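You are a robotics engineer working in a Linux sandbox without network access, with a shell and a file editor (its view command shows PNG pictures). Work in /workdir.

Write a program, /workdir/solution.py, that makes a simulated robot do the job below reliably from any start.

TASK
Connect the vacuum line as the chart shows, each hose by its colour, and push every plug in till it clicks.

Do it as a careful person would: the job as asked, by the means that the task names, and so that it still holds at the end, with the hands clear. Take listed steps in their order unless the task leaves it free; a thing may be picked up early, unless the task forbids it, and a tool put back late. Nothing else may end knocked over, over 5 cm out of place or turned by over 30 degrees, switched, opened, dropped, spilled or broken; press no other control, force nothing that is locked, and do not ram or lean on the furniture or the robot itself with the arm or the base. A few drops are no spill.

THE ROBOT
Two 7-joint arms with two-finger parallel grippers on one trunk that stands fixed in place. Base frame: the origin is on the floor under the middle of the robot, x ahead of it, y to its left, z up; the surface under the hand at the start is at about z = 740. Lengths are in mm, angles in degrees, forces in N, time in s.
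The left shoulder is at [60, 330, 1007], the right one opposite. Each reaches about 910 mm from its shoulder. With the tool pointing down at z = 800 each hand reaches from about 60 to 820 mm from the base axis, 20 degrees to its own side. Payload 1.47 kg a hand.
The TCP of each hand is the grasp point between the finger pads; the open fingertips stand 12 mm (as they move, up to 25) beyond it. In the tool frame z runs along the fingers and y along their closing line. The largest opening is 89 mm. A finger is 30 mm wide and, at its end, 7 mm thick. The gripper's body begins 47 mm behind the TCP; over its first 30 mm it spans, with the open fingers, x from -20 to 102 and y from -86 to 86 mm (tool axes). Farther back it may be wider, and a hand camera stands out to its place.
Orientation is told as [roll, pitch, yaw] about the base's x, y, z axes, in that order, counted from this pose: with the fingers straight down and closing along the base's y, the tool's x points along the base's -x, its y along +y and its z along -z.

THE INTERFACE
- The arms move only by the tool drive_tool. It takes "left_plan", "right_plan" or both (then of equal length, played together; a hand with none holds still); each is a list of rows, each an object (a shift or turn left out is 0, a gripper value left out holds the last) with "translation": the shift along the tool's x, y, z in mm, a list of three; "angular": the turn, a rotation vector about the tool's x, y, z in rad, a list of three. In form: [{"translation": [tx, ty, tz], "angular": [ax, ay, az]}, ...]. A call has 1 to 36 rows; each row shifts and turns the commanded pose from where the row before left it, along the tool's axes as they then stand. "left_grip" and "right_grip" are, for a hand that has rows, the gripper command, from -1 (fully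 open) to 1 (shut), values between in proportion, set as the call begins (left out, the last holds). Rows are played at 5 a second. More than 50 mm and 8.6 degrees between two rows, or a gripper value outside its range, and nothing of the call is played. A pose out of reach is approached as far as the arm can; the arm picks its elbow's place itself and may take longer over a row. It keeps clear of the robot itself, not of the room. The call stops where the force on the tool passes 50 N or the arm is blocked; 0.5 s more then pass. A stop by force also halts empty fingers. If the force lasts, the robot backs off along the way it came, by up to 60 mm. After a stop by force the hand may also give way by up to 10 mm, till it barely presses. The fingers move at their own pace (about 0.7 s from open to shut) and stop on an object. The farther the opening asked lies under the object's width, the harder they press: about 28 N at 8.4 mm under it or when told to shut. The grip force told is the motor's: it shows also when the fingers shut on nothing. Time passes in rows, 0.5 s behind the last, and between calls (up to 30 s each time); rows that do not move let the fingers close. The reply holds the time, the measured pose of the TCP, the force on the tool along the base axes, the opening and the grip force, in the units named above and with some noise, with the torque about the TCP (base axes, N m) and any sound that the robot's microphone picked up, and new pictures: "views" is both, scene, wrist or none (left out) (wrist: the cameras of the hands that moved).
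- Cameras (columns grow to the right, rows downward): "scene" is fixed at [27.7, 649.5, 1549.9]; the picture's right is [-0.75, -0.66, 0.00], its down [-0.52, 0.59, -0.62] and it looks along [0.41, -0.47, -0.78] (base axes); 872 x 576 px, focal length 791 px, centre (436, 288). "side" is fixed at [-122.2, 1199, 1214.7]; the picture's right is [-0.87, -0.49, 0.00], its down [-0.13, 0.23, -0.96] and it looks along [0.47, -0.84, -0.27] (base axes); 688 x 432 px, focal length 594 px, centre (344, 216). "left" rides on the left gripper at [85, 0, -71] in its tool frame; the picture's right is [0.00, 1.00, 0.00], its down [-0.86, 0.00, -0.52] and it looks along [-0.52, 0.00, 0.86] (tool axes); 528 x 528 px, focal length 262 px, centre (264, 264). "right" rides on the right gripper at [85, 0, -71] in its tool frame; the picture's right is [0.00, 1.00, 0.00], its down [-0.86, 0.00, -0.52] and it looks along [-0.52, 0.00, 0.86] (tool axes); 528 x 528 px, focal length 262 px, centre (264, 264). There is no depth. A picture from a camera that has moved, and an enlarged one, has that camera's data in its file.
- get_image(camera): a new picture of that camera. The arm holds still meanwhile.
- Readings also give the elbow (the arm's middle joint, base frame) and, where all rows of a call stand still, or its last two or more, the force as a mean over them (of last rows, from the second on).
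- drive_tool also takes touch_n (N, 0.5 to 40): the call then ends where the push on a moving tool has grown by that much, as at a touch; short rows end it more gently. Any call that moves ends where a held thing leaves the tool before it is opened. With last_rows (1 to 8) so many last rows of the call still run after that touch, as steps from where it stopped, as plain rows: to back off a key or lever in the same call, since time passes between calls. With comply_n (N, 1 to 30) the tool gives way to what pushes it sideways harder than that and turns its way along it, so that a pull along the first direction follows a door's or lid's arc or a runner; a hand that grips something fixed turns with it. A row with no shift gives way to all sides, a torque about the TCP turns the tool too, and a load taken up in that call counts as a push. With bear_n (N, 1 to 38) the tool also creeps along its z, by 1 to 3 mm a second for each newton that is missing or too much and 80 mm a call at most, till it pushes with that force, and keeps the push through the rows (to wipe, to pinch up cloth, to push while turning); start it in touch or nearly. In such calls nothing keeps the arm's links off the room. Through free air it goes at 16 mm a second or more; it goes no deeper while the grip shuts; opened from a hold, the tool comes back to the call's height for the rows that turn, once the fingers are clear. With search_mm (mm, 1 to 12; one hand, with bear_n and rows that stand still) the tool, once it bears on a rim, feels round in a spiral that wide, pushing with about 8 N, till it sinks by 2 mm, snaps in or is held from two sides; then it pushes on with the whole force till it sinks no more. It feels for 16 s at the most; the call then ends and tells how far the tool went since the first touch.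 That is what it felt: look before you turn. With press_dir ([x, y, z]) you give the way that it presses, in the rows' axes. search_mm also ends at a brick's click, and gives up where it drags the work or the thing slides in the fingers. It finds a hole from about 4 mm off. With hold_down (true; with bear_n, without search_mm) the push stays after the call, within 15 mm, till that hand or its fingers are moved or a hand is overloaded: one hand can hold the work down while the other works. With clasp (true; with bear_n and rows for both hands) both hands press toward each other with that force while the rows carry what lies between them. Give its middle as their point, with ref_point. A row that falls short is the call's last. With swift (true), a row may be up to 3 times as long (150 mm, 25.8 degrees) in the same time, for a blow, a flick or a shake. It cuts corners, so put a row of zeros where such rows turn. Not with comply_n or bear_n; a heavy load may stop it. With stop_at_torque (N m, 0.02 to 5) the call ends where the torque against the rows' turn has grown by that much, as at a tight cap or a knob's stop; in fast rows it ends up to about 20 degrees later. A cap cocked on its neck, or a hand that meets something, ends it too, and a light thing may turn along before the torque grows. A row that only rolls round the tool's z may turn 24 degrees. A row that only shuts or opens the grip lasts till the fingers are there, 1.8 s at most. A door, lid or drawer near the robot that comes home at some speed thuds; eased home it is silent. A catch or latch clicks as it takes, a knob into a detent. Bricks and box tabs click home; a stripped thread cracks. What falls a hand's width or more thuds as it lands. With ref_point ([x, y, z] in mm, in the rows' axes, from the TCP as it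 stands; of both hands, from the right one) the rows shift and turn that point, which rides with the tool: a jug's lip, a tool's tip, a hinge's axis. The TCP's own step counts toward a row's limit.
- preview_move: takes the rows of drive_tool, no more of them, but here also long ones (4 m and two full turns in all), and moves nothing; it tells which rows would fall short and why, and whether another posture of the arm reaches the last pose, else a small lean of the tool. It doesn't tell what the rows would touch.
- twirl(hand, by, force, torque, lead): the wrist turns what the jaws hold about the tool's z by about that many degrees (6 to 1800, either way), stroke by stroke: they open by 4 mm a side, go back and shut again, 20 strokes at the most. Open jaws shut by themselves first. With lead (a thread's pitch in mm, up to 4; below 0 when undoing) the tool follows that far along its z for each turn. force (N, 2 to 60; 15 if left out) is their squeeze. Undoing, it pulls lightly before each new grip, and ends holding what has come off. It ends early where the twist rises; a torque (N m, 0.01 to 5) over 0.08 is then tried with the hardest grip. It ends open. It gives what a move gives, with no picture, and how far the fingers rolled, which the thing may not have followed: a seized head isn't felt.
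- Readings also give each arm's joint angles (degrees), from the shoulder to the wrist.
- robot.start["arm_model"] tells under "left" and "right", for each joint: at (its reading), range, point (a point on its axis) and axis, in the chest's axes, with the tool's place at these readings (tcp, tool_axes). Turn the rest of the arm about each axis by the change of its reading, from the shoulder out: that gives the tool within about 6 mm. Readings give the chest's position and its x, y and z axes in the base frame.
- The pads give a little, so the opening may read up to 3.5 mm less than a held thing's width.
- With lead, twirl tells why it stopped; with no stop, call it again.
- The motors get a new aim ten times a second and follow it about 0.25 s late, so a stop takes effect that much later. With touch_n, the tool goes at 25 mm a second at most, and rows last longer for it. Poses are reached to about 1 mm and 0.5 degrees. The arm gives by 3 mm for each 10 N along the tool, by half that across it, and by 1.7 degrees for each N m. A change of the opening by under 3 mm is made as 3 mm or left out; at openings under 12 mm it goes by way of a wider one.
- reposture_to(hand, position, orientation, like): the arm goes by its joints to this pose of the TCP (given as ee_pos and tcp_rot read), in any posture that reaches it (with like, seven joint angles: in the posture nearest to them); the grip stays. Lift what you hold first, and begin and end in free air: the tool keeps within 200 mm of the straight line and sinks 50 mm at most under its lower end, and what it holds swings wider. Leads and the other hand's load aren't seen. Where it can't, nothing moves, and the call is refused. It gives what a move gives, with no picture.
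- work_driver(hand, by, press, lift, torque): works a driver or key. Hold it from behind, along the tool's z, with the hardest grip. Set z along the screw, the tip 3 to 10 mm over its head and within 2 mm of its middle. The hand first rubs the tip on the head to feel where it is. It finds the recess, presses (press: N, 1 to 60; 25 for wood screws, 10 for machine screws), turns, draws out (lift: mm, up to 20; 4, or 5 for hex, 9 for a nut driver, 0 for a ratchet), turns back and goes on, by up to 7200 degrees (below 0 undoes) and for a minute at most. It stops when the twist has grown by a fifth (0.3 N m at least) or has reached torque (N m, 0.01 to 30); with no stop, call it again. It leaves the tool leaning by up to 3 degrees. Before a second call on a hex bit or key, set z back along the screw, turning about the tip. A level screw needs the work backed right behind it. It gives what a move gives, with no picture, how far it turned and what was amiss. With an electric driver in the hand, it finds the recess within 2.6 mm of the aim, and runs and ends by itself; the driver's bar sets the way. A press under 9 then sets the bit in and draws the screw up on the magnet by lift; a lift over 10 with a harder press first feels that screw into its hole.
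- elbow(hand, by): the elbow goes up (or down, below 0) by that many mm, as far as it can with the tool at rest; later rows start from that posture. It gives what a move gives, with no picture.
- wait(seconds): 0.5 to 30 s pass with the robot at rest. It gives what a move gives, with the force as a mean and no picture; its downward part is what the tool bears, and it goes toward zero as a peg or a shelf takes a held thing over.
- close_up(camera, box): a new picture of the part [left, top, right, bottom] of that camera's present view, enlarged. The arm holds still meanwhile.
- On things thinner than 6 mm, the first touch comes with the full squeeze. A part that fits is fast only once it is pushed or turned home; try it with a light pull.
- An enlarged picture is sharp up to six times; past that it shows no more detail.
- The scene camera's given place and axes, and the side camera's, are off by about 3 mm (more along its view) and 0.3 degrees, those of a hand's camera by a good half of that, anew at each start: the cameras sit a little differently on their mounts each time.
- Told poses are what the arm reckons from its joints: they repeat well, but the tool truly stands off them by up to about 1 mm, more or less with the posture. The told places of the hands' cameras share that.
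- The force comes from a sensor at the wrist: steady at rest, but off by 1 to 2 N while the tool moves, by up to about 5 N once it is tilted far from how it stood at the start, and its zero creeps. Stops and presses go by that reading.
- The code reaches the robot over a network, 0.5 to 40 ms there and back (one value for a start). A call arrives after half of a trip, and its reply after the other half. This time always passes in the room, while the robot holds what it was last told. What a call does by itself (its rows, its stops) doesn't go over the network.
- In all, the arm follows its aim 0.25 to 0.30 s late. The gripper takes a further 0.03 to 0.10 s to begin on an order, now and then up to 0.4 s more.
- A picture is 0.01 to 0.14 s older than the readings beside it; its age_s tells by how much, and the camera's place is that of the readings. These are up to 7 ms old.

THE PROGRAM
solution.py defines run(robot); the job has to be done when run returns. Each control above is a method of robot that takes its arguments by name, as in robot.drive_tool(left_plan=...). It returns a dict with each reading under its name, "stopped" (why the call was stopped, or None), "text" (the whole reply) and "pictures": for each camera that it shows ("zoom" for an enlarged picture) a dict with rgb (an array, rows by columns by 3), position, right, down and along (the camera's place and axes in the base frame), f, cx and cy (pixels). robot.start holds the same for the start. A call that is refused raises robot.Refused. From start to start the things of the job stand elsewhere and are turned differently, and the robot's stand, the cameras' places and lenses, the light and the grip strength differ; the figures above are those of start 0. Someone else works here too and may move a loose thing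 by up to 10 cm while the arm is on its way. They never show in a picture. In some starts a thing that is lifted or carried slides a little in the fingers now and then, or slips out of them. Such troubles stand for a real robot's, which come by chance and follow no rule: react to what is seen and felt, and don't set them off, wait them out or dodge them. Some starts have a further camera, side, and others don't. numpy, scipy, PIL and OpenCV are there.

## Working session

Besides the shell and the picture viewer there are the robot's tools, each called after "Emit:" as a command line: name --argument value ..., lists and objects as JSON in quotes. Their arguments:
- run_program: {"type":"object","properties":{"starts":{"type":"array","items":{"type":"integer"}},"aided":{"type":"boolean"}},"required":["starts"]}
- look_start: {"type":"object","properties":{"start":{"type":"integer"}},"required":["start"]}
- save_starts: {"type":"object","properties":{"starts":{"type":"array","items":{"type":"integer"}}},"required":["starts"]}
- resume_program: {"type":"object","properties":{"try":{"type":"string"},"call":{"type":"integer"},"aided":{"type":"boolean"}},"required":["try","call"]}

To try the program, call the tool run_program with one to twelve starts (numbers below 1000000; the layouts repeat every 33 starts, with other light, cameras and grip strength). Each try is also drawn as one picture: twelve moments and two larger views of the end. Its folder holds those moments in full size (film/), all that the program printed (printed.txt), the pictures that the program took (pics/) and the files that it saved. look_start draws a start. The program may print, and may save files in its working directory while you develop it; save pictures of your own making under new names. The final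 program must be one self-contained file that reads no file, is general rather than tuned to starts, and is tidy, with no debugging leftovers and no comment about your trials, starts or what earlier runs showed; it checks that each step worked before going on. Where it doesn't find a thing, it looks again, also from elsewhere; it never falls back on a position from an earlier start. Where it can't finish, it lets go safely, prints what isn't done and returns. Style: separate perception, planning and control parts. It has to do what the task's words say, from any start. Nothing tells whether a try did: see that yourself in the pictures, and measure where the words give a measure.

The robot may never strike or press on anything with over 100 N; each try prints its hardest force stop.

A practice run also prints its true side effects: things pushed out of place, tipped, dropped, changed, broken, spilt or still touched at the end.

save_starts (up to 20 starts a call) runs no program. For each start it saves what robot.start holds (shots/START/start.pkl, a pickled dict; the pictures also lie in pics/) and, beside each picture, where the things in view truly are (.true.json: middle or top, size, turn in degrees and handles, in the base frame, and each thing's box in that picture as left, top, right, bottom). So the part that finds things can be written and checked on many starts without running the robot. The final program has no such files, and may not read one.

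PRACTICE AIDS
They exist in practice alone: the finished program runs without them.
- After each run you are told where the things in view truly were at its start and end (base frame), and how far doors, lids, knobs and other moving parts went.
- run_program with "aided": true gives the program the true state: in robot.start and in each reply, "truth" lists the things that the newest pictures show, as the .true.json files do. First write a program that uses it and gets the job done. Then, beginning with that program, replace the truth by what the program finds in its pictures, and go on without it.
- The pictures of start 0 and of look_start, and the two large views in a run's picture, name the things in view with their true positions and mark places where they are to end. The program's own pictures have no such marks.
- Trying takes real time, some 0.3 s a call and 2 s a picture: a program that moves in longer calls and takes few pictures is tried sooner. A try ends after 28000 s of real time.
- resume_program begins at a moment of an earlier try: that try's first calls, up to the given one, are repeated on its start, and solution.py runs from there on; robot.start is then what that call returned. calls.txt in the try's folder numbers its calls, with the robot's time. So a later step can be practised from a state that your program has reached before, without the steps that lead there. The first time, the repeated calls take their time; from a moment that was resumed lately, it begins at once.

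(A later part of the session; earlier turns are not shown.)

Emit:
run_program --starts '[46,47,48,49,50,51,52,53,54,55,56,57]' --aided true

```text
start 46: the program ran to its end; ended at 600 s after 369 calls; force stops 0; side effects: none; picture: runs/013_start46/film.png
truly, at the start (base frame, mm): black hose middle [361.0, 300.0, 741.0]; black hose plug middle [477.0, 241.0, 744.0], turned -142.0 degrees; black hose plug middle [402.0, 180.0, 745.0], turned -134.0 degrees; white hose middle [391.0, 140.0, 740.0]; white hose plug middle [512.0, 194.0, 744.0], turned -93.0 degrees; white hose plug middle [508.0, 77.0, 744.0], turned -93.0 degrees; red hose middle [371.0, -19.0, 742.0]; red hose plug middle [495.0, 24.0, 744.0], turned -98.0 degrees; red hose plug middle [483.0, -90.0, 744.0], turned -97.0 degrees; green hose middle [368.0, -62.0, 740.0]; green hose plug middle [496.0, -25.0, 744.0], turned -99.0 degrees; green hose plug middle [476.0, -139.0, 744.0], turned -100.0 degrees; blue hose middle [340.0, -208.0, 740.0]; blue hose plug middle [469.0, -237.0, 744.0], turned -129.0 degrees; blue hose plug middle [397.0, -328.0, 744.0], turned -129.0 degrees
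truly, at the end (base frame, mm): black hose middle [480.0, 299.0, 758.0]; black hose plug middle [604.0, 335.0, 776.0], turned -99.0 degrees; black hose plug middle [587.0, 224.0, 776.0], turned -98.0 degrees; white hose middle [455.0, 90.0, 761.0]; white hose plug middle [580.0, 178.0, 776.0], turned -98.0 degrees; white hose plug middle [548.0, -32.0, 776.0], turned -99.0 degrees; red hose middle [439.0, -6.0, 759.0]; red hose plug middle [565.0, 78.0, 776.0], turned -98.0 degrees; red hose plug middle [534.0, -123.0, 776.0], turned -99.0 degrees; green hose middle [416.0, -161.0, 756.0]; green hose plug middle [541.0, -77.0, 776.0], turned -99.0 degrees; green hose plug middle [510.0, -278.0, 776.0], turned -99.0 degrees; blue hose middle [405.0, -271.0, 756.0]; blue hose plug middle [527.0, -168.0, 776.0], turned -99.0 degrees; blue hose plug middle [490.0, -406.0, 776.0], turned -99.0 degrees

start 47: the program ran to its end; ended at 551 s after 371 calls; force stops 0; side effects: none; picture: runs/013_start47/film.png
truly, at the start (base frame, mm): black hose middle [495.0, 360.0, 753.0]; black hose plug middle [624.0, 389.0, 757.0], turned -103.0 degrees; black hose plug middle [598.0, 276.0, 757.0], turned -103.0 degrees; white hose middle [417.0, 155.0, 753.0]; white hose plug middle [545.0, 191.0, 757.0], turned -100.0 degrees; white hose plug middle [524.0, 77.0, 757.0], turned -100.0 degrees; red hose middle [481.0, 79.0, 755.0]; red hose plug middle [612.0, 89.0, 757.0], turned -112.0 degrees; red hose plug middle [571.0, -19.0, 757.0], turned -112.0 degrees; green hose middle [400.0, -153.0, 753.0]; green hose plug middle [532.0, -139.0, 757.0], turned -110.0 degrees; green hose plug middle [492.0, -248.0, 757.0], turned -110.0 degrees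; blue hose middle [403.0, -306.0, 753.0]; blue hose plug middle [534.0, -325.0, 757.0], turned -124.0 degrees; blue hose plug middle [469.0, -421.0, 757.0], turned -124.0 degrees
truly, at the end (base frame, mm): black hose middle [552.0, 284.0, 770.0]; black hose plug middle [674.0, 329.0, 789.0], turned -95.0 degrees; black hose plug middle [664.0, 217.0, 789.0], turned -95.0 degrees; white hose middle [540.0, 75.0, 773.0]; white hose plug middle [659.0, 171.0, 789.0], turned -95.0 degrees; white hose plug middle [640.0, -41.0, 789.0], turned -95.0 degrees; red hose middle [530.0, -21.0, 771.0]; red hose plug middle [650.0, 70.0, 789.0], turned -95.0 degrees; red hose plug middle [631.0, -132.0, 789.0], turned -96.0 degrees; green hose middle [516.0, -178.0, 769.0]; green hose plug middle [635.0, -87.0, 789.0], turned -95.0 degrees; green hose plug middle [617.0, -289.0, 789.0], turned -95.0 degrees; blue hose middle [510.0, -288.0, 774.0]; blue hose plug middle [627.0, -178.0, 789.0], turned -95.0 degrees; blue hose plug middle [605.0, -418.0, 789.0], turned -95.0 degrees

start 48: the program ran to its end; ended at 603 s after 373 calls; force stops 0; side effects: none; picture: runs/013_start48/film.png
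truly, at the start (base frame, mm): black hose middle [450.0, 104.0, 735.0]; black hose plug middle [515.0, 219.0, 740.0], turned -55.0 degrees; black hose plug middle [581.0, 124.0, 740.0], turned -55.0 degrees; white hose middle [504.0, -38.0, 737.0]; white hose plug middle [602.0, 50.0, 740.0], turned -74.0 degrees; white hose plug middle [635.0, -61.0, 740.0], turned -75.0 degrees; red hose middle [508.0, -103.0, 735.0]; red hose plug middle [593.0, -2.0, 740.0], turned -64.0 degrees; red hose plug middle [640.0, -108.0, 740.0], turned -66.0 degrees; green hose middle [547.0, -227.0, 735.0]; green hose plug middle [650.0, -150.0, 740.0], turned -79.0 degrees; green hose plug middle [674.0, -241.0, 740.0], turned -70.0 degrees; blue hose middle [582.0, -374.0, 735.0]; blue hose plug middle [690.0, -324.0, 740.0], turned -96.0 degrees; blue hose plug middle [711.0, -422.0, 740.0], turned -89.0 degrees
truly, at the end (base frame, mm): black hose middle [505.0, 258.0, 752.0]; black hose plug middle [605.0, 340.0, 771.0], turned -76.0 degrees; black hose plug middle [632.0, 232.0, 771.0], turned -76.0 degrees; white hose middle [561.0, 57.0, 756.0]; white hose plug middle [643.0, 187.0, 771.0], turned -76.0 degrees; white hose plug middle [693.0, -20.0, 771.0], turned -76.0 degrees; red hose middle [584.0, -37.0, 751.0]; red hose plug middle [667.0, 87.0, 771.0], turned -75.0 degrees; red hose plug middle [715.0, -109.0, 771.0], turned -77.0 degrees; green hose middle [621.0, -190.0, 753.0]; green hose plug middle [704.0, -65.0, 771.0], turned -76.0 degrees; green hose plug middle [753.0, -262.0, 771.0], turned -77.0 degrees; blue hose middle [652.0, -296.0, 757.0]; blue hose plug middle [726.0, -154.0, 771.0], turned -76.0 degrees; blue hose plug middle [783.0, -388.0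, 771.0], turned -77.0 degrees

start 49: the program ran to its end; ended at 1266 s after 723 calls; force stops 0; side effects: none; picture: runs/013_start49/film.png
truly, at the start (base frame, mm): black hose middle [281.0, 442.0, 737.0]; black hose plug middle [413.0, 443.0, 741.0], turned -116.0 degrees; black hose plug middle [363.0, 338.0, 741.0], turned -116.0 degrees; white hose middle [275.0, 165.0, 739.0]; white hose plug middle [397.0, 119.0, 741.0], turned -133.0 degrees; white hose plug middle [348.0, 77.0, 741.0], turned -111.0 degrees; red hose middle [330.0, 158.0, 737.0]; red hose plug middle [460.0, 175.0, 741.0], turned -112.0 degrees; red hose plug middle [424.0, 63.0, 741.0], turned -108.0 degrees; green hose middle [294.0, -135.0, 739.0]; green hose plug middle [385.0, -33.0, 741.0], turned -66.0 degrees; green hose plug middle [422.0, -145.0, 741.0], turned -67.0 degrees; blue hose middle [280.0, -244.0, 738.0]; blue hose plug middle [398.0, -206.0, 742.0], turned -102.0 degrees; blue hose plug middle [398.0, -310.0, 741.0], turned -95.0 degrees
truly, at the end (base frame, mm): black hose middle [369.0, 390.0, 753.0]; black hose plug middle [484.0, 449.0, 772.0], turned -88.0 degrees; black hose plug middle [488.0, 337.0, 772.0], turned -88.0 degrees; white hose middle [383.0, 181.0, 756.0]; white hose plug middle [489.0, 291.0, 772.0], turned -88.0 degrees; white hose plug middle [497.0, 78.0, 772.0], turned -88.0 degrees; red hose middle [386.0, 84.0, 753.0]; red hose plug middle [493.0, 189.0, 772.0], turned -88.0 degrees; red hose plug middle [500.0, -13.0, 772.0], turned -88.0 degrees; green hose middle [387.0, -68.0, 750.0]; green hose plug middle [498.0, 32.0, 772.0], turned -87.0 degrees; green hose plug middle [503.0, -141.0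, 741.0], turned -82.0 degrees; blue hose middle [377.0, -228.0, 746.0]; blue hose plug middle [473.0, -163.0, 741.0], turned -108.0 degrees; blue hose plug middle [509.0, -300.0, 772.0], turned -89.0 degrees
Not done: too many steps went wrong. Sockets, counted from the left, with no plug home: 8, 9.

start 50: the program ran to its end; ended at 603 s after 393 calls; force stops 0; side effects: none; picture: runs/013_start50/film.png
truly, at the start (base frame, mm): black hose middle [325.0, 377.0, 735.0]; black hose plug middle [429.0, 459.0, 739.0], turned -78.0 degrees; black hose plug middle [454.0, 346.0, 739.0], turned -77.0 degrees; white hose middle [375.0, 252.0, 735.0]; white hose plug middle [504.0, 285.0, 739.0], turned -102.0 degrees; white hose plug middle [480.0, 171.0, 739.0], turned -102.0 degrees; red hose middle [365.0, 14.0, 738.0]; red hose plug middle [474.0, 99.0, 739.0], turned -76.0 degrees; red hose plug middle [487.0, -16.0, 739.0], turned -76.0 degrees; green hose middle [385.0, -104.0, 737.0]; green hose plug middle [501.0, -74.0, 740.0], turned -107.0 degrees; green hose plug middle [502.0, -181.0, 739.0], turned -102.0 degrees; blue hose middle [335.0, -150.0, 737.0]; blue hose plug middle [466.0, -147.0, 739.0], turned -114.0 degrees; blue hose plug middle [424.0, -244.0, 739.0], turned -111.0 degrees
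truly, at the end (base frame, mm): black hose middle [450.0, 363.0, 752.0]; black hose plug middle [564.0, 427.0, 771.0], turned -86.0 degrees; black hose plug middle [571.0, 315.0, 770.0], turned -86.0 degrees; white hose middle [472.0, 156.0, 751.0]; white hose plug middle [574.0, 269.0, 771.0], turned -86.0 degrees; white hose plug middle [588.0, 57.0, 771.0], turned -86.0 degrees; red hose middle [476.0, 58.0, 754.0]; red hose plug middle [581.0, 168.0, 771.0], turned -86.0 degrees; red hose plug middle [594.0, -35.0, 770.0], turned -86.0 degrees; green hose middle [488.0, -98.0, 751.0]; green hose plug middle [591.0, 11.0, 770.0], turned -86.0 degrees; green hose plug middle [605.0, -191.0, 771.0], turned -87.0 degrees; blue hose middle [499.0, -208.0, 756.0]; blue hose plug middle [597.0, -81.0, 771.0], turned -86.0 degrees; blue hose plug middle [613.0, -321.0, 771.0], turned -87.0 degrees

start 51: the program ran to its end; ended at 514 s after 337 calls; force stops 0; side effects: none; picture: runs/013_start51/film.png
truly, at the start (base frame, mm): black hose middle [428.0, 272.0, 738.0]; black hose plug middle [564.0, 285.0, 742.0], turned -108.0 degrees; black hose plug middle [516.0, 178.0, 742.0], turned -109.0 degrees; white hose middle [349.0, 196.0, 740.0]; white hose plug middle [475.0, 239.0, 743.0], turned -96.0 degrees; white hose plug middle [461.0, 129.0, 742.0], turned -95.0 degrees; red hose middle [368.0, -110.0, 738.0]; red hose plug middle [460.0, -20.0, 742.0], turned -72.0 degrees; red hose plug middle [503.0, -125.0, 742.0], turned -73.0 degrees; green hose middle [398.0, -154.0, 740.0]; green hose plug middle [512.0, -82.0, 742.0], turned -82.0 degrees; green hose plug middle [520.0, -196.0, 742.0], turned -81.0 degrees; blue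 hose middle [360.0, -332.0, 738.0]; blue hose plug middle [474.0, -273.0, 742.0], turned -88.0 degrees; blue hose plug middle [483.0, -358.0, 742.0], turned -76.0 degrees
truly, at the end (base frame, mm): black hose middle [508.0, 319.0, 755.0]; black hose plug middle [627.0, 388.0, 774.0], turned -95.0 degrees; black hose plug middle [616.0, 276.0, 774.0], turned -95.0 degrees; white hose middle [501.0, 157.0, 759.0]; white hose plug middle [612.0, 231.0, 774.0], turned -96.0 degrees; white hose plug middle [591.0, 19.0, 774.0], turned -97.0 degrees; red hose middle [481.0, 39.0, 757.0]; red hose plug middle [602.0, 129.0, 774.0], turned -95.0 degrees; red hose plug middle [582.0, -73.0, 774.0], turned -95.0 degrees; green hose middle [466.0, -118.0, 756.0]; green hose plug middle [587.0, -28.0, 774.0], turned -95.0 degrees; green hose plug middle [567.0, -229.0, 774.0], turned -96.0 degrees; blue hose middle [461.0, -228.0, 759.0]; blue hose plug middle [578.0, -119.0, 774.0], turned -95.0 degrees; blue hose plug middle [554.0, -359.0, 774.0], turned -96.0 degrees

start 52: the program ran to its end; ended at 562 s after 366 calls; force stops 0; side effects: none; picture: runs/013_start52/film.png
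truly, at the start (base frame, mm): black hose middle [456.0, 269.0, 745.0]; black hose plug middle [536.0, 375.0, 749.0], turned -63.0 degrees; black hose plug middle [589.0, 272.0, 749.0], turned -63.0 degrees; white hose middle [528.0, 28.0, 745.0]; white hose plug middle [638.0, 97.0, 749.0], turned -81.0 degrees; white hose plug middle [655.0, -18.0, 749.0], turned -81.0 degrees; red hose middle [594.0, -178.0, 745.0]; red hose plug middle [675.0, -72.0, 749.0], turned -64.0 degrees; red hose plug middle [726.0, -176.0, 749.0], turned -63.0 degrees; green hose middle [489.0, -128.0, 747.0]; green hose plug middle [580.0, -37.0, 749.0], turned -75.0 degrees; green hose plug middle [629.0, -161.0, 750.0], turned -82.0 degrees; blue hose middle [587.0, -349.0, 745.0]; blue hose plug middle [716.0, -321.0, 749.0], turned -104.0 degrees; blue hose plug middle [689.0, -434.0, 749.0], turned -104.0 degrees
truly, at the end (base frame, mm): black hose middle [578.0, 295.0, 762.0]; black hose plug middle [688.0, 364.0, 781.0], turned -83.0 degrees; black hose plug middle [701.0, 253.0, 781.0], turned -83.0 degrees; white hose middle [610.0, 93.0, 761.0]; white hose plug middle [706.0, 207.0, 781.0], turned -83.0 degrees; white hose plug middle [732.0, -4.0, 781.0], turned -83.0 degrees; red hose middle [620.0, -7.0, 763.0]; red hose plug middle [718.0, 106.0, 781.0], turned -83.0 degrees; red hose plug middle [743.0, -95.0, 781.0], turned -83.0 degrees; green hose middle [639.0, -163.0, 763.0]; green hose plug middle [737.0, -50.0, 781.0], turned -83.0 degrees; green hose plug middle [761.0, -251.0, 781.0], turned -83.0 degrees; blue hose middle [657.0, -273.0, 766.0]; blue hose plug middle [748.0, -141.0, 781.0], turned -83.0 degrees; blue hose plug middle [777.0, -380.0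, 781.0], turned -84.0 degrees

start 53: the program ran to its end; ended at 616 s after 410 calls; force stops 0; side effects: none; picture: runs/013_start53/film.png
truly, at the start (base frame, mm): black hose middle [357.0, 323.0, 749.0]; black hose plug middle [478.0, 379.0, 753.0], turned -91.0 degrees; black hose plug middle [475.0, 263.0, 753.0], turned -91.0 degrees; white hose middle [377.0, 142.0, 749.0]; white hose plug middle [498.0, 197.0, 753.0], turned -91.0 degrees; white hose plug middle [495.0, 81.0, 753.0], turned -91.0 degrees; red hose middle [446.0, -80.0, 749.0]; red hose plug middle [578.0, -73.0, 753.0], turned -113.0 degrees; red hose plug middle [534.0, -180.0, 753.0], turned -113.0 degrees; green hose middle [398.0, -226.0, 749.0]; green hose plug middle [486.0, -129.0, 753.0], turned -68.0 degrees; green hose plug middle [531.0, -232.0, 753.0], turned -68.0 degrees; blue hose middle [357.0, -244.0, 751.0]; blue hose plug middle [479.0, -207.0, 753.0], turned -98.0 degrees; blue hose plug middle [472.0, -286.0, 753.0], turned -82.0 degrees
truly, at the end (base frame, mm): black hose middle [494.0, 301.0, 766.0]; black hose plug middle [610.0, 360.0, 785.0], turned -89.0 degrees; black hose plug middle [613.0, 248.0, 785.0], turned -88.0 degrees; white hose middle [508.0, 93.0, 765.0]; white hose plug middle [614.0, 202.0, 785.0], turned -88.0 degrees; white hose plug middle [620.0, -11.0, 785.0], turned -89.0 degrees; red hose middle [509.0, -5.0, 766.0]; red hose plug middle [617.0, 100.0, 785.0], turned -88.0 degrees; red hose plug middle [622.0, -103.0, 785.0], turned -89.0 degrees; green hose middle [512.0, -162.0, 767.0]; green hose plug middle [621.0, -57.0, 785.0], turned -88.0 degrees; green hose plug middle [626.0, -260.0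, 785.0], turned -89.0 degrees; blue hose middle [520.0, -272.0, 770.0]; blue hose plug middle [623.0, -149.0, 785.0], turned -88.0 degrees; blue hose plug middle [629.0, -390.0, 785.0], turned -89.0 degrees

start 54: the program ran to its end; ended at 567 s after 371 calls; force stops 0; side effects: none; picture: runs/013_start54/film.png
truly, at the start (base frame, mm): black hose middle [488.0, 374.0, 748.0]; black hose plug middle [597.0, 450.0, 753.0], turned -81.0 degrees; black hose plug middle [615.0, 336.0, 753.0], turned -81.0 degrees; white hose middle [418.0, 175.0, 750.0]; white hose plug middle [516.0, 260.0, 753.0], turned -73.0 degrees; white hose plug middle [548.0, 158.0, 753.0], turned -73.0 degrees; red hose middle [511.0, 81.0, 750.0]; red hose plug middle [642.0, 92.0, 753.0], turned -109.0 degrees; red hose plug middle [605.0, -7.0, 753.0], turned -107.0 degrees; green hose middle [474.0, 13.0, 748.0]; green hose plug middle [602.0, 48.0, 753.0], turned -102.0 degrees; green hose plug middle [581.0, -66.0, 753.0], turned -101.0 degrees; blue hose middle [406.0, -297.0, 748.0]; blue hose plug middle [525.0, -239.0, 753.0], turned -90.0 degrees; blue hose plug middle [525.0, -355.0, 753.0], turned -90.0 degrees
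truly, at the end (base frame, mm): black hose middle [600.0, 375.0, 765.0]; black hose plug middle [723.0, 416.0, 784.0], turned -97.0 degrees; black hose plug middle [709.0, 305.0, 784.0], turned -97.0 degrees; white hose middle [581.0, 167.0, 768.0]; white hose plug middle [704.0, 259.0, 784.0], turned -97.0 degrees; white hose plug middle [678.0, 48.0, 784.0], turned -97.0 degrees; red hose middle [569.0, 71.0, 767.0]; red hose plug middle [691.0, 158.0, 784.0], turned -97.0 degrees; red hose plug middle [667.0, -43.0, 784.0], turned -97.0 degrees; green hose middle [550.0, -85.0, 764.0]; green hose plug middle [672.0, 2.0, 784.0], turned -97.0 degrees; green hose plug middle [648.0, -199.0, 784.0], turned -97.0 degrees; blue hose middle [541.0, -195.0, 769.0]; blue hose plug middle [661.0, -89.0, 784.0], turned -97.0 degrees; blue hose plug middle [632.0, -328.0, 784.0], turned -97.0 degrees

start 55: the program ran to its end; ended at 728 s after 470 calls; force stops 0; side effects: none; picture: runs/013_start55/film.png
truly, at the start (base frame, mm): black hose middle [248.0, 244.0, 747.0]; black hose plug middle [333.0, 340.0, 750.0], turned -69.0 degrees; black hose plug middle [383.0, 239.0, 750.0], turned -69.0 degrees; white hose middle [357.0, 213.0, 745.0]; white hose plug middle [479.0, 266.0, 750.0], turned -92.0 degrees; white hose plug middle [474.0, 150.0, 750.0], turned -92.0 degrees; red hose middle [379.0, -122.0, 747.0]; red hose plug middle [395.0, 1.0, 750.0], turned -37.0 degrees; red hose plug middle [491.0, -45.0, 751.0], turned -31.0 degrees; green hose middle [386.0, -129.0, 750.0]; green hose plug middle [517.0, -136.0, 750.0], turned -119.0 degrees; green hose plug middle [465.0, -238.0, 750.0], turned -120.0 degrees; blue hose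 middle [432.0, -234.0, 749.0]; blue hose plug middle [558.0, -192.0, 750.0], turned -97.0 degrees; blue hose plug middle [543.0, -306.0, 750.0], turned -96.0 degrees
truly, at the end (base frame, mm): black hose middle [393.0, 294.0, 762.0]; black hose plug middle [503.0, 365.0, 781.0], turned -83.0 degrees; black hose plug middle [517.0, 254.0, 781.0], turned -82.0 degrees; white hose middle [427.0, 89.0, 765.0]; white hose plug middle [523.0, 208.0, 781.0], turned -82.0 degrees; white hose plug middle [550.0, -3.0, 781.0], turned -83.0 degrees; red hose middle [439.0, -8.0, 761.0]; red hose plug middle [536.0, 107.0, 781.0], turned -82.0 degrees; red hose plug middle [561.0, -94.0, 781.0], turned -83.0 degrees; green hose middle [458.0, -163.0, 764.0]; green hose plug middle [555.0, -49.0, 781.0], turned -82.0 degrees; green hose plug middle [581.0, -250.0, 781.0], turned -83.0 degrees; blue hose middle [478.0, -273.0, 763.0]; blue hose plug middle [567.0, -140.0, 781.0], turned -82.0 degrees; blue hose plug middle [598.0, -379.0, 781.0], turned -83.0 degrees

start 56: the program ran to its end; ended at 668 s after 401 calls; force stops 0; side effects: none; picture: runs/013_start56/film.png
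truly, at the start (base frame, mm): black hose middle [280.0, 135.0, 735.0]; black hose plug middle [359.0, 241.0, 740.0], turned -63.0 degrees; black hose plug middle [412.0, 138.0, 740.0], turned -63.0 degrees; white hose middle [368.0, -46.0, 736.0]; white hose plug middle [419.0, 77.0, 740.0], turned -48.0 degrees; white hose plug middle [494.0, -9.0, 740.0], turned -49.0 degrees; red hose middle [415.0, -31.0, 737.0]; red hose plug middle [525.0, 41.0, 740.0], turned -81.0 degrees; red hose plug middle [541.0, -64.0, 740.0], turned -80.0 degrees; green hose middle [413.0, -185.0, 736.0]; green hose plug middle [528.0, -118.0, 740.0], turned -86.0 degrees; green hose plug middle [536.0, -234.0, 740.0], turned -86.0 degrees; blue hose middle [386.0, -364.0, 736.0]; blue hose plug middle [494.0, -287.0, 740.0], turned -81.0 degrees; blue hose plug middle [513.0, -401.0, 740.0], turned -81.0 degrees
truly, at the end (base frame, mm): black hose middle [406.0, 303.0, 753.0]; black hose plug middle [513.0, 377.0, 772.0], turned -81.0 degrees; black hose plug middle [531.0, 266.0, 772.0], turned -80.0 degrees; white hose middle [447.0, 98.0, 752.0]; white hose plug middle [538.0, 221.0, 772.0], turned -80.0 degrees; white hose plug middle [572.0, 11.0, 771.0], turned -81.0 degrees; red hose middle [461.0, 3.0, 753.0]; red hose plug middle [554.0, 120.0, 771.0], turned -80.0 degrees; red hose plug middle [587.0, -80.0, 772.0], turned -81.0 degrees; green hose middle [486.0, -152.0, 754.0]; green hose plug middle [580.0, -35.0, 772.0], turned -81.0 degrees; green hose plug middle [612.0, -235.0, 772.0], turned -81.0 degrees; blue hose middle [509.0, -261.0, 757.0]; blue hose plug middle [595.0, -126.0, 772.0], turned -81.0 degrees; blue hose plug middle [633.0, -363.0, 772.0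], turned -81.0 degrees

start 57: the program ran to its end; ended at 539 s after 362 calls; force stops 0; side effects: none; picture: runs/013_start57/film.png
truly, at the start (base frame, mm): black hose middle [238.0, 253.0, 747.0]; black hose plug middle [346.0, 330.0, 752.0], turned -81.0 degrees; black hose plug middle [365.0, 215.0, 752.0], turned -81.0 degrees; white hose middle [330.0, -46.0, 750.0]; white hose plug middle [408.0, 58.0, 752.0], turned -64.0 degrees; white hose plug middle [469.0, -53.0, 752.0], turned -70.0 degrees; red hose middle [312.0, -58.0, 748.0]; red hose plug middle [436.0, -9.0, 752.0], turned -92.0 degrees; red hose plug middle [427.0, -119.0, 752.0], turned -92.0 degrees; green hose middle [349.0, -232.0, 748.0]; green hose plug middle [466.0, -170.0, 752.0], turned -88.0 degrees; green hose plug middle [470.0, -286.0, 752.0], turned -88.0 degrees; blue hose middle [421.0, -461.0, 748.0]; blue hose plug middle [532.0, -388.0, 752.0], turned -83.0 degrees; blue hose plug middle [547.0, -503.0, 752.0], turned -83.0 degrees
truly, at the end (base frame, mm): black hose middle [413.0, 260.0, 764.0]; black hose plug middle [527.0, 322.0, 783.0], turned -87.0 degrees; black hose plug middle [533.0, 210.0, 784.0], turned -87.0 degrees; white hose middle [430.0, 52.0, 767.0]; white hose plug middle [535.0, 164.0, 784.0], turned -87.0 degrees; white hose plug middle [545.0, -48.0, 784.0], turned -88.0 degrees; red hose middle [434.0, -45.0, 765.0]; red hose plug middle [540.0, 62.0, 783.0], turned -87.0 degrees; red hose plug middle [550.0, -140.0, 784.0], turned -87.0 degrees; green hose middle [442.0, -202.0, 763.0]; green hose plug middle [548.0, -95.0, 784.0], turned -87.0 degrees; green hose plug middle [558.0, -297.0, 784.0], turned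 -87.0 degrees; blue hose middle [452.0, -312.0, 768.0]; blue hose plug middle [552.0, -187.0, 784.0], turned -87.0 degrees; blue hose plug middle [564.0, -427.0, 784.0], turned -87.0 degrees
```

```bash
cd /workdir && python3 dev/brief.py 013 | cut -c1-500
```

```text
start46  #29:9+ #58:0+ #85:2+ #115:1p #132:5Ap #151:4+ #182:1+ #209:3+ #240:7+ #270:8+ #300:6+ #332:5+
start47  #29:0+ #58:1+ #85:5+ #116:6+ #148:3+ #176:8+ #205:7+ #236:9+ #265:2+ #292:4pX(something else) #313:4p #333:4+
start48  #29:9+ #58:0+ #84:1+ #113:2+ #144:3+ #174:4+ #205:5Ap #221:6+ #253:7+ #282:8+ #313:5p #333:5+
start49  #29:0+ #56:1+ #86:2+ #117:3+ #148:9+ #176:6+ #206:5+ #237:4p #257:4+ #290:7p #309:7p #328:7p #347:7p #366:7p #385:7p #404:7p #423:7p #442:7p #461:8p #480:8p #499:8p #518:8p #537:8p #556:8p #575:8p #594:8p #613:8p #632:8p #651:8p #670:7p #689:7p #708:7p
start50  #29:2+ #59:1+ #90:0+ #118:4+ #149:9+ #177:8+ #206:7+ #236:6Ap #256:3+ #287:6p #307:5+ #337:6gg+
start51  #29:8+ #57:0+ #85:4+ #118:2+ #148:1+ #175:3+ #206:5+ #238:6+ #271:7+ #301:9+!B
start52  WIRING True pics 3 #31:2+ #60:4+ #90:9+ #118:1+ #150:0+ #177:8+ #204:3+ #236:6+ #266:7p #281:7+ #308:5p #328:5+
start53  #29:4+ #61:2+ #87:3+ #118:0+ #146:1+ #176:9g+ #213:6+ #241:7r-rrrgX(the plug) #298:7g+ #342:8+ #372:5+
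start54  #30:8+ #59:6+ #92:5+ #123:1+ #151:0+ #178:7+ #209:9+ #238:3+ #267:2+ #293:4pX(something else) #311:4p #331:4+
start55  #29:9+ #58:3+ #88:4+ #118:0+ #149:2+ #179:1g+ #218:8p #235:5pX(the bench) #252:8p #269:8p #286:8p #303:8p #322:6g+ #362:7g+ #398:8+ #430:5+
start56  #29:0+ #57:1+ #88:2+ #118:3+ #149:4+ #178:8+ #206:9+ #234:6+ #263:5+ #294:7pX(something else) #311:7pX(something else) #328:7pX(something else) #345:7p #362:7+
start57  #29:8+ #56:2+ #82:1+ #112:0+ #140:4+ #173:5+ #203:7+ #234:9+ #265:3g+ #304:6p #324:6+
```

```bash
cd /workdir; wc -l src/*.py; cat src/60_plan.py
```

```text
   95 src/00_head.py
  129 src/10_view.py
   91 src/20_sockets.py
   54 src/25_chart.py
  195 src/30_plugs.py
   65 src/35_held.py
   59 src/50_kinematics.py
  235 src/60_plan.py
  151 src/70_control.py
  395 src/80_job.py
 1469 total
FINGERTIP = 24.8        # how far the nearly shut fingers reach beyond the TCP
BEST_HOLD = 22.0        # how far behind its shoulder a plug is best held for the push
LAST_HOLD = 30.0        # and how far at the most
RELEASE_OPENING = 30.0
STAND_OFF = 12.0        # between pin and panel before the push
LOOK_DROP = 7.0         # a plug held this much too low leaves the socket in sight
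FLUSH = 4.5             # the widest gap that a plug that is home may seem to have
MOST_STEPS = 32
WATCH_POSTS = (230.0, 170.0, 330.0)     # how far from the middle the hands stand to look over the bench
HOVER_HEIGHT = 220.0    # of the TCP over the bench: clear of all the devices
WATCH_HEIGHT = 290.0
CARRY_HEIGHT = 54.0     # of a held plug's underside: over the plugs that are in
LEANS = (8, 13, 18, 23, 28)
HOSE_LENGTH = 385.0
ENOUGH_ROOM = 3.5       # around the fingers where they close
ELBOW_ROOM = 140.0      # how far beyond the ends of the socket row an elbow may go


def grasp_pose(point, yaw, lean, floor):
    """The tool with its fingers on both sides of `point` and their lowest corner on `floor`."""
    axes = tool_pose(point, yaw, lean).axes
    height = floor - (axes @ [FINGER_WIDTH / 2, 0, FINGERTIP])[2]
    front = (axes @ [-FINGER_WIDTH / 2, 0, FINGERTIP]) @ heading(yaw)
    place = point + (FINGER_WIDTH / 2 - front) * heading(yaw)
    return Pose(np.array([place[0], place[1], height]), axes)


def aiming_pose(held, tip, yaw):
    """The tool with the pin of a plug at `tip`, as level as may be. `held` is the plug in the tool's frame."""
    level = np.degrees(np.arctan2(held.axes[2, 0], -held.axes[0, 0]))
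    pose = tool_pose(tip, yaw, np.clip(level, LEANS[0] - 6, LEANS[-1] + 6))
    return pose.moved(tip - (pose @ held).apply([PIN_LENGTH, 0, 0]))


def hover_pose(kinematics, point, yaw, bench):
    """High over a point, with the camera as nearly straight above it as the arm's reach allows."""
    above = np.array([point[0], point[1], bench.top + HOVER_HEIGHT])
    poses = [tool_pose(above + ahead * heading(yaw), yaw, lean)
             for ahead, lean in ((50, 0), (25, 0), (0, 0), (0, 10), (0, 20), (-30, 25))]
    return next((pose for pose in poses if kinematics.spare_reach(pose) > 15), poses[-1])


def relaxed_pose(kinematics, place, yaw, lean=0.0):
    """A pose at `place`, as near to this yaw as the wrist rolls with the elbow up, and its posture."""
    inward = np.sign(kinematics.axes[0, 2])
    bearing = kinematics.bearing(place)
    pose = tool_pose(place, bearing - inward * max(inward * (bearing - yaw), 12), lean)
    return pose, kinematics.solve(pose, kinematics.first_guess(pose, -1), ease=0)


@dataclass
class Route:
    """How an arm takes a plug and brings it to its socket without running a joint to its end."""
    hand: str
    lean: float
    hover: Pose
    joints: np.ndarray
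    cost: float


def plan_routes(arms, bench, leans, start, start_yaw, goal, goal_yaw):
    """The ways to carry something from `start` to `goal` and to push on there, the best first."""
    room = np.ptp(bench.row) / 2 + ELBOW_ROOM
    routes = []
    for hand, kinematics in arms.items():
        hover = hover_pose(kinematics, start, start_yaw, bench)
        for lean in leans:
            take = grasp_pose(start, start_yaw, lean, bench.top)
            push = grasp_pose(goal + 15 * heading(goal_yaw), goal_yaw, lean, goal[2] - BODY_RADIUS)
            spare = min(kinematics.spare_reach(take), kinematics.spare_reach(push))
            if spare > 8:
                break
        else:
            continue
        for winding, swing in ((-1, 0), (-1, 60), (1, 0), (1, 60)):
            taking = kinematics.solve(take, kinematics.first_guess(take, winding, swing))
            if taking is None:
                continue
            postures = [kinematics.solve(hover, taking), taking, kinematics.solve(push, taking)]
            if any(joints is None for joints in postures):
                continue
            elbows = np.array([kinematics.forward(joints)[1] for joints in postures])
            swings = [abs((elbow - kinematics.shoulder) @ heading(kinematics.bearing(pose.place) + 90))
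                      for elbow, pose in zip(elbows, (hover, take, push))]
            cost = (lean + 0.05 * max(swings) + 0.02 * abs(postures[2] - postures[0]).sum() - 0.03 * spare
                    + max(np.sum(kinematics.strain(joints) ** 2) for joints in postures) / 20
                    + max(0.0, abs(bench.pose.local(elbows)[:, 1]).max() - room) + 2 * winding)
            routes.append(Route(hand, lean, hover, postures[0], cost))
    return sorted(routes, key=lambda route: route.cost)


def safe_leans(place, yaw, filled):
    """The leans at which the hand, down on the bench, keeps off the devices and the plugs at `filled`."""
    knuckles = laid(patch((-20, 18), (-42, 42), 6), place, yaw)
    if any(((knuckles[:, 0] > -BODY_LENGTH - BOOT_LENGTH) & (abs(knuckles[:, 1] - y) < 11)).any() for y in filled):
        return []
    corners = [(-15, 22, FINGERTIP, -3), (15, 22, FINGERTIP, -3), (-20, 70, -47, -3),
               (-38, 45, -80, 8), (120, 70, -47, -3)]
    points, limits = np.hsplit(np.vstack([corners, np.multiply(corners, [1, -1, 1, 1])]), [3])
    return [lean for lean in LEANS if (grasp_pose(np.r_[place, 0], yaw, lean, 0).apply(points)[:, :1] < limits).all()]


@dataclass
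class Hold:
    """Where the fingers can close on a plug or its hose, `back` behind the shoulder, in the bench's frame."""
    back: float
    place: np.ndarray
    yaw: float
    width: float
    room: float
    leans: list

    @property
    def opening(self):
        return max(14.0, self.width + 2 * np.clip(self.room - 2, 2.5, 6))


class Access:
    """How the fingers can get at a loose plug, with the sockets in `seated` filled."""

    def __init__(self, plug, wiring, seated):
        self.plug = plug
        self.filled = plug.plan.bench.row[sorted(seated)]
        self.line = trace_hose(plug)
        self.free = free_room(plug, self.line, [wiring[socket] for socket in seated])
        self.holds = []
        for index in range(2, len(self.line) - 2):
            back, place = (index + 0.5) * LINE_STEP, self.line[index]
            front = back - FINGER_WIDTH / 2 - 2
            yaw = plug.yaw if front < BODY_LENGTH else yaw_of(self.line[index - 2] - self.line[index + 2])
            radius = (BODY_RADIUS if front < BODY_LENGTH else
                      BOOT_RADII[0] if front < BODY_LENGTH + BOOT_LENGTH else HOSE_RADIUS)
            leans = safe_leans(place, yaw, self.filled)
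            if leans:
                self.holds.append(Hold(back, place, yaw, 2 * radius, self.room(place, yaw, radius), leans))

    def room(self, place, yaw, radius=BODY_RADIUS):
        """The gap between the fingers, shut on something of this radius, and all else; below 0, the overlap."""
        across = radius + FINGER_THICKNESS
        footprint = patch((-FINGER_WIDTH / 2, FINGER_WIDTH / 2 - 2), (-across, across), 2)
        gaps = self.plug.plan.at(self.free, laid(footprint, place, yaw))
        return np.maximum(gaps.min(-1), 0) - 40 * (gaps < 0).mean(-1)

    def push_hold(self):
        """A free hold from which the plug can be pushed in, or None."""
        holds = [hold for hold in self.holds if hold.back <= LAST_HOLD and hold.room >= ENOUGH_ROOM]
        return max(holds, key=lambda hold: min(hold.room, 7) - ((hold.back - BEST_HOLD) / 6) ** 2, default=None)

    def way_out(self):
        """How far the plug has to be drawn back till nothing lies over or close to its front."""
        ahead = np.arange(-12.0, PIN_LENGTH + 5)
        covered = ahead[self.plug.plan.at(self.free, self.plug.along(ahead)) < 7]
        return ahead[-1] + 4 - covered.min() if len(covered) else 0.0

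    def best_pull(self, shadow):
        """The hold and the shift that most likely draw the plug to a free place; `shadow` rates places."""
        def drawback(hold):
            return abs(hold.back - BEST_HOLD) / 25 - min(hold.room, ENOUGH_ROOM + 1)

        holds = []
        for hold in sorted(self.holds, key=drawback):
            if all(abs(hold.back - other.back) > FINGER_WIDTH for other in holds):
                holds.append(hold)
        options = [(cost + drawback(hold) + 2 * max(0.0, ENOUGH_ROOM - hold.room), hold, shift)
                   for hold in holds[:3] for cost, shift in self.pulls(hold, shadow)]
        return min(options, key=lambda option: option[0])[1:] if options else None

    def pulls(self, hold, shadow):
        """The shifts that are possible from one hold, each with its cost."""
        trailing = np.clip((hold.back - BODY_LENGTH - BOOT_LENGTH) / 50, 0, 1)
        grip = int(BEST_HOLD / LINE_STEP)
        for turn, distance in product(range(-75, 76, 15), range(20, 131, 10)):
            path = hold.place - np.outer(np.arange(0, distance + 1, LINE_STEP), heading(hold.yaw + turn)[:2])
            if path[-1, 0] < 50 - min(self.plug.plan.bench.depth, 320) or not safe_leans(path[-1], hold.yaw, self.filled):
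                continue
            shift = path[-1] - path[0]
            track = np.vstack([self.line[:int(hold.back / LINE_STEP)], path, path[1:] + shift])[len(path) - 1:]
            cost = distance / 50 + (1 + 2 * trailing) * (turn / 60) ** 2
            cost -= np.minimum(self.room(path, hold.yaw, hold.width / 2), 0).sum() / 5
            for place, yaw, chance in ((self.line[grip] + shift, self.plug.yaw, 1 - trailing / 2),
                                       (track[grip], yaw_of(track[0] - track[grip]), trailing / 2)):
                cramped = LEANS[1] not in safe_leans(place, yaw, self.filled)
                cost += chance * (3 * shadow(place) + 15 * cramped - min(self.room(place, yaw), 14))
            yield cost, shift


def shadow_of(row, wiring, socket, place):
    """How badly a plug whose middle is at `place` will be covered by the hose that goes into a socket."""
    other = next(index for index, colour in enumerate(wiring) if colour == wiring[socket] and index != socket)
    half_span = (row[other] - row[socket]) / 2
    angles = np.linspace(0, np.pi / 2, 20)
    out = np.r_[0, 20, BODY_LENGTH + BOOT_LENGTH + (2 * HOSE_LENGTH / np.pi - abs(half_span)) * np.sin(angles)]
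    aside = np.r_[0, 0, half_span * (1 - np.cos(angles))]
    gaps = [np.hypot(out + place[0], row[socket] + bent * aside - place[1]).min() for bent in (0, 1)]
    return np.interp(gaps, (25, 50), (1, 0)).mean() * np.interp(-place[0], (70, 150), (4, 1))


def assign_sockets(plugs, wiring, seated, row):
    """The socket for each loose plug: the left one of a hose's plugs gets the left socket."""
    sockets = {}
    for colour in set(wiring):
        empty = [socket for socket, wanted in enumerate(wiring) if wanted == colour and socket not in seated]
        own = sorted((plug for plug in plugs if plug.colour == colour), key=lambda plug: -plug.along(-60)[1])
        if len(own) < len(empty):
            empty.sort(key=lambda socket: sum(abs(row[socket] - plug.place[1]) for plug in own))
        sockets.update(zip(own, empty))
    return sockets


@dataclass
class Step:
    """A plug to be put into its socket or, with `aside`, only to be drawn out of another hose's way."""
    plug: Plug
    socket: int
    aside: bool = False


def next_step(plugs, wiring, seated, setbacks):
    """Take first what lies free and whose hose will cover no other loose plug."""
    row = plugs[0].plan.bench.row
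    sockets = assign_sockets(plugs, wiring, seated, row)
    steps = []
    for plug, socket in sockets.items():
        blocked = Access(plug, wiring, seated).push_hold() is None
        covers = sum(shadow_of(row, wiring, socket, other.along(-BEST_HOLD)) for other in sockets if other is not plug)
        covered = max((shadow_of(row, wiring, other, plug.along(-BEST_HOLD)) for other in sockets.values()
                       if other != socket), default=0)
        begun = any(wiring[other] == plug.colour for other in seated)
        cost = 2 * blocked + 1.5 * setbacks[socket] - plug.place[0] / 1000
        steps.append((cost + covers - 0.8 * begun, Step(plug, socket)))
        if covered > 1.5 and not begun:
            steps.append((cost + 2.4 - 0.2 * covered, Step(plug, socket, aside=True)))
    return min(steps, key=lambda step: step[0])[1]
```

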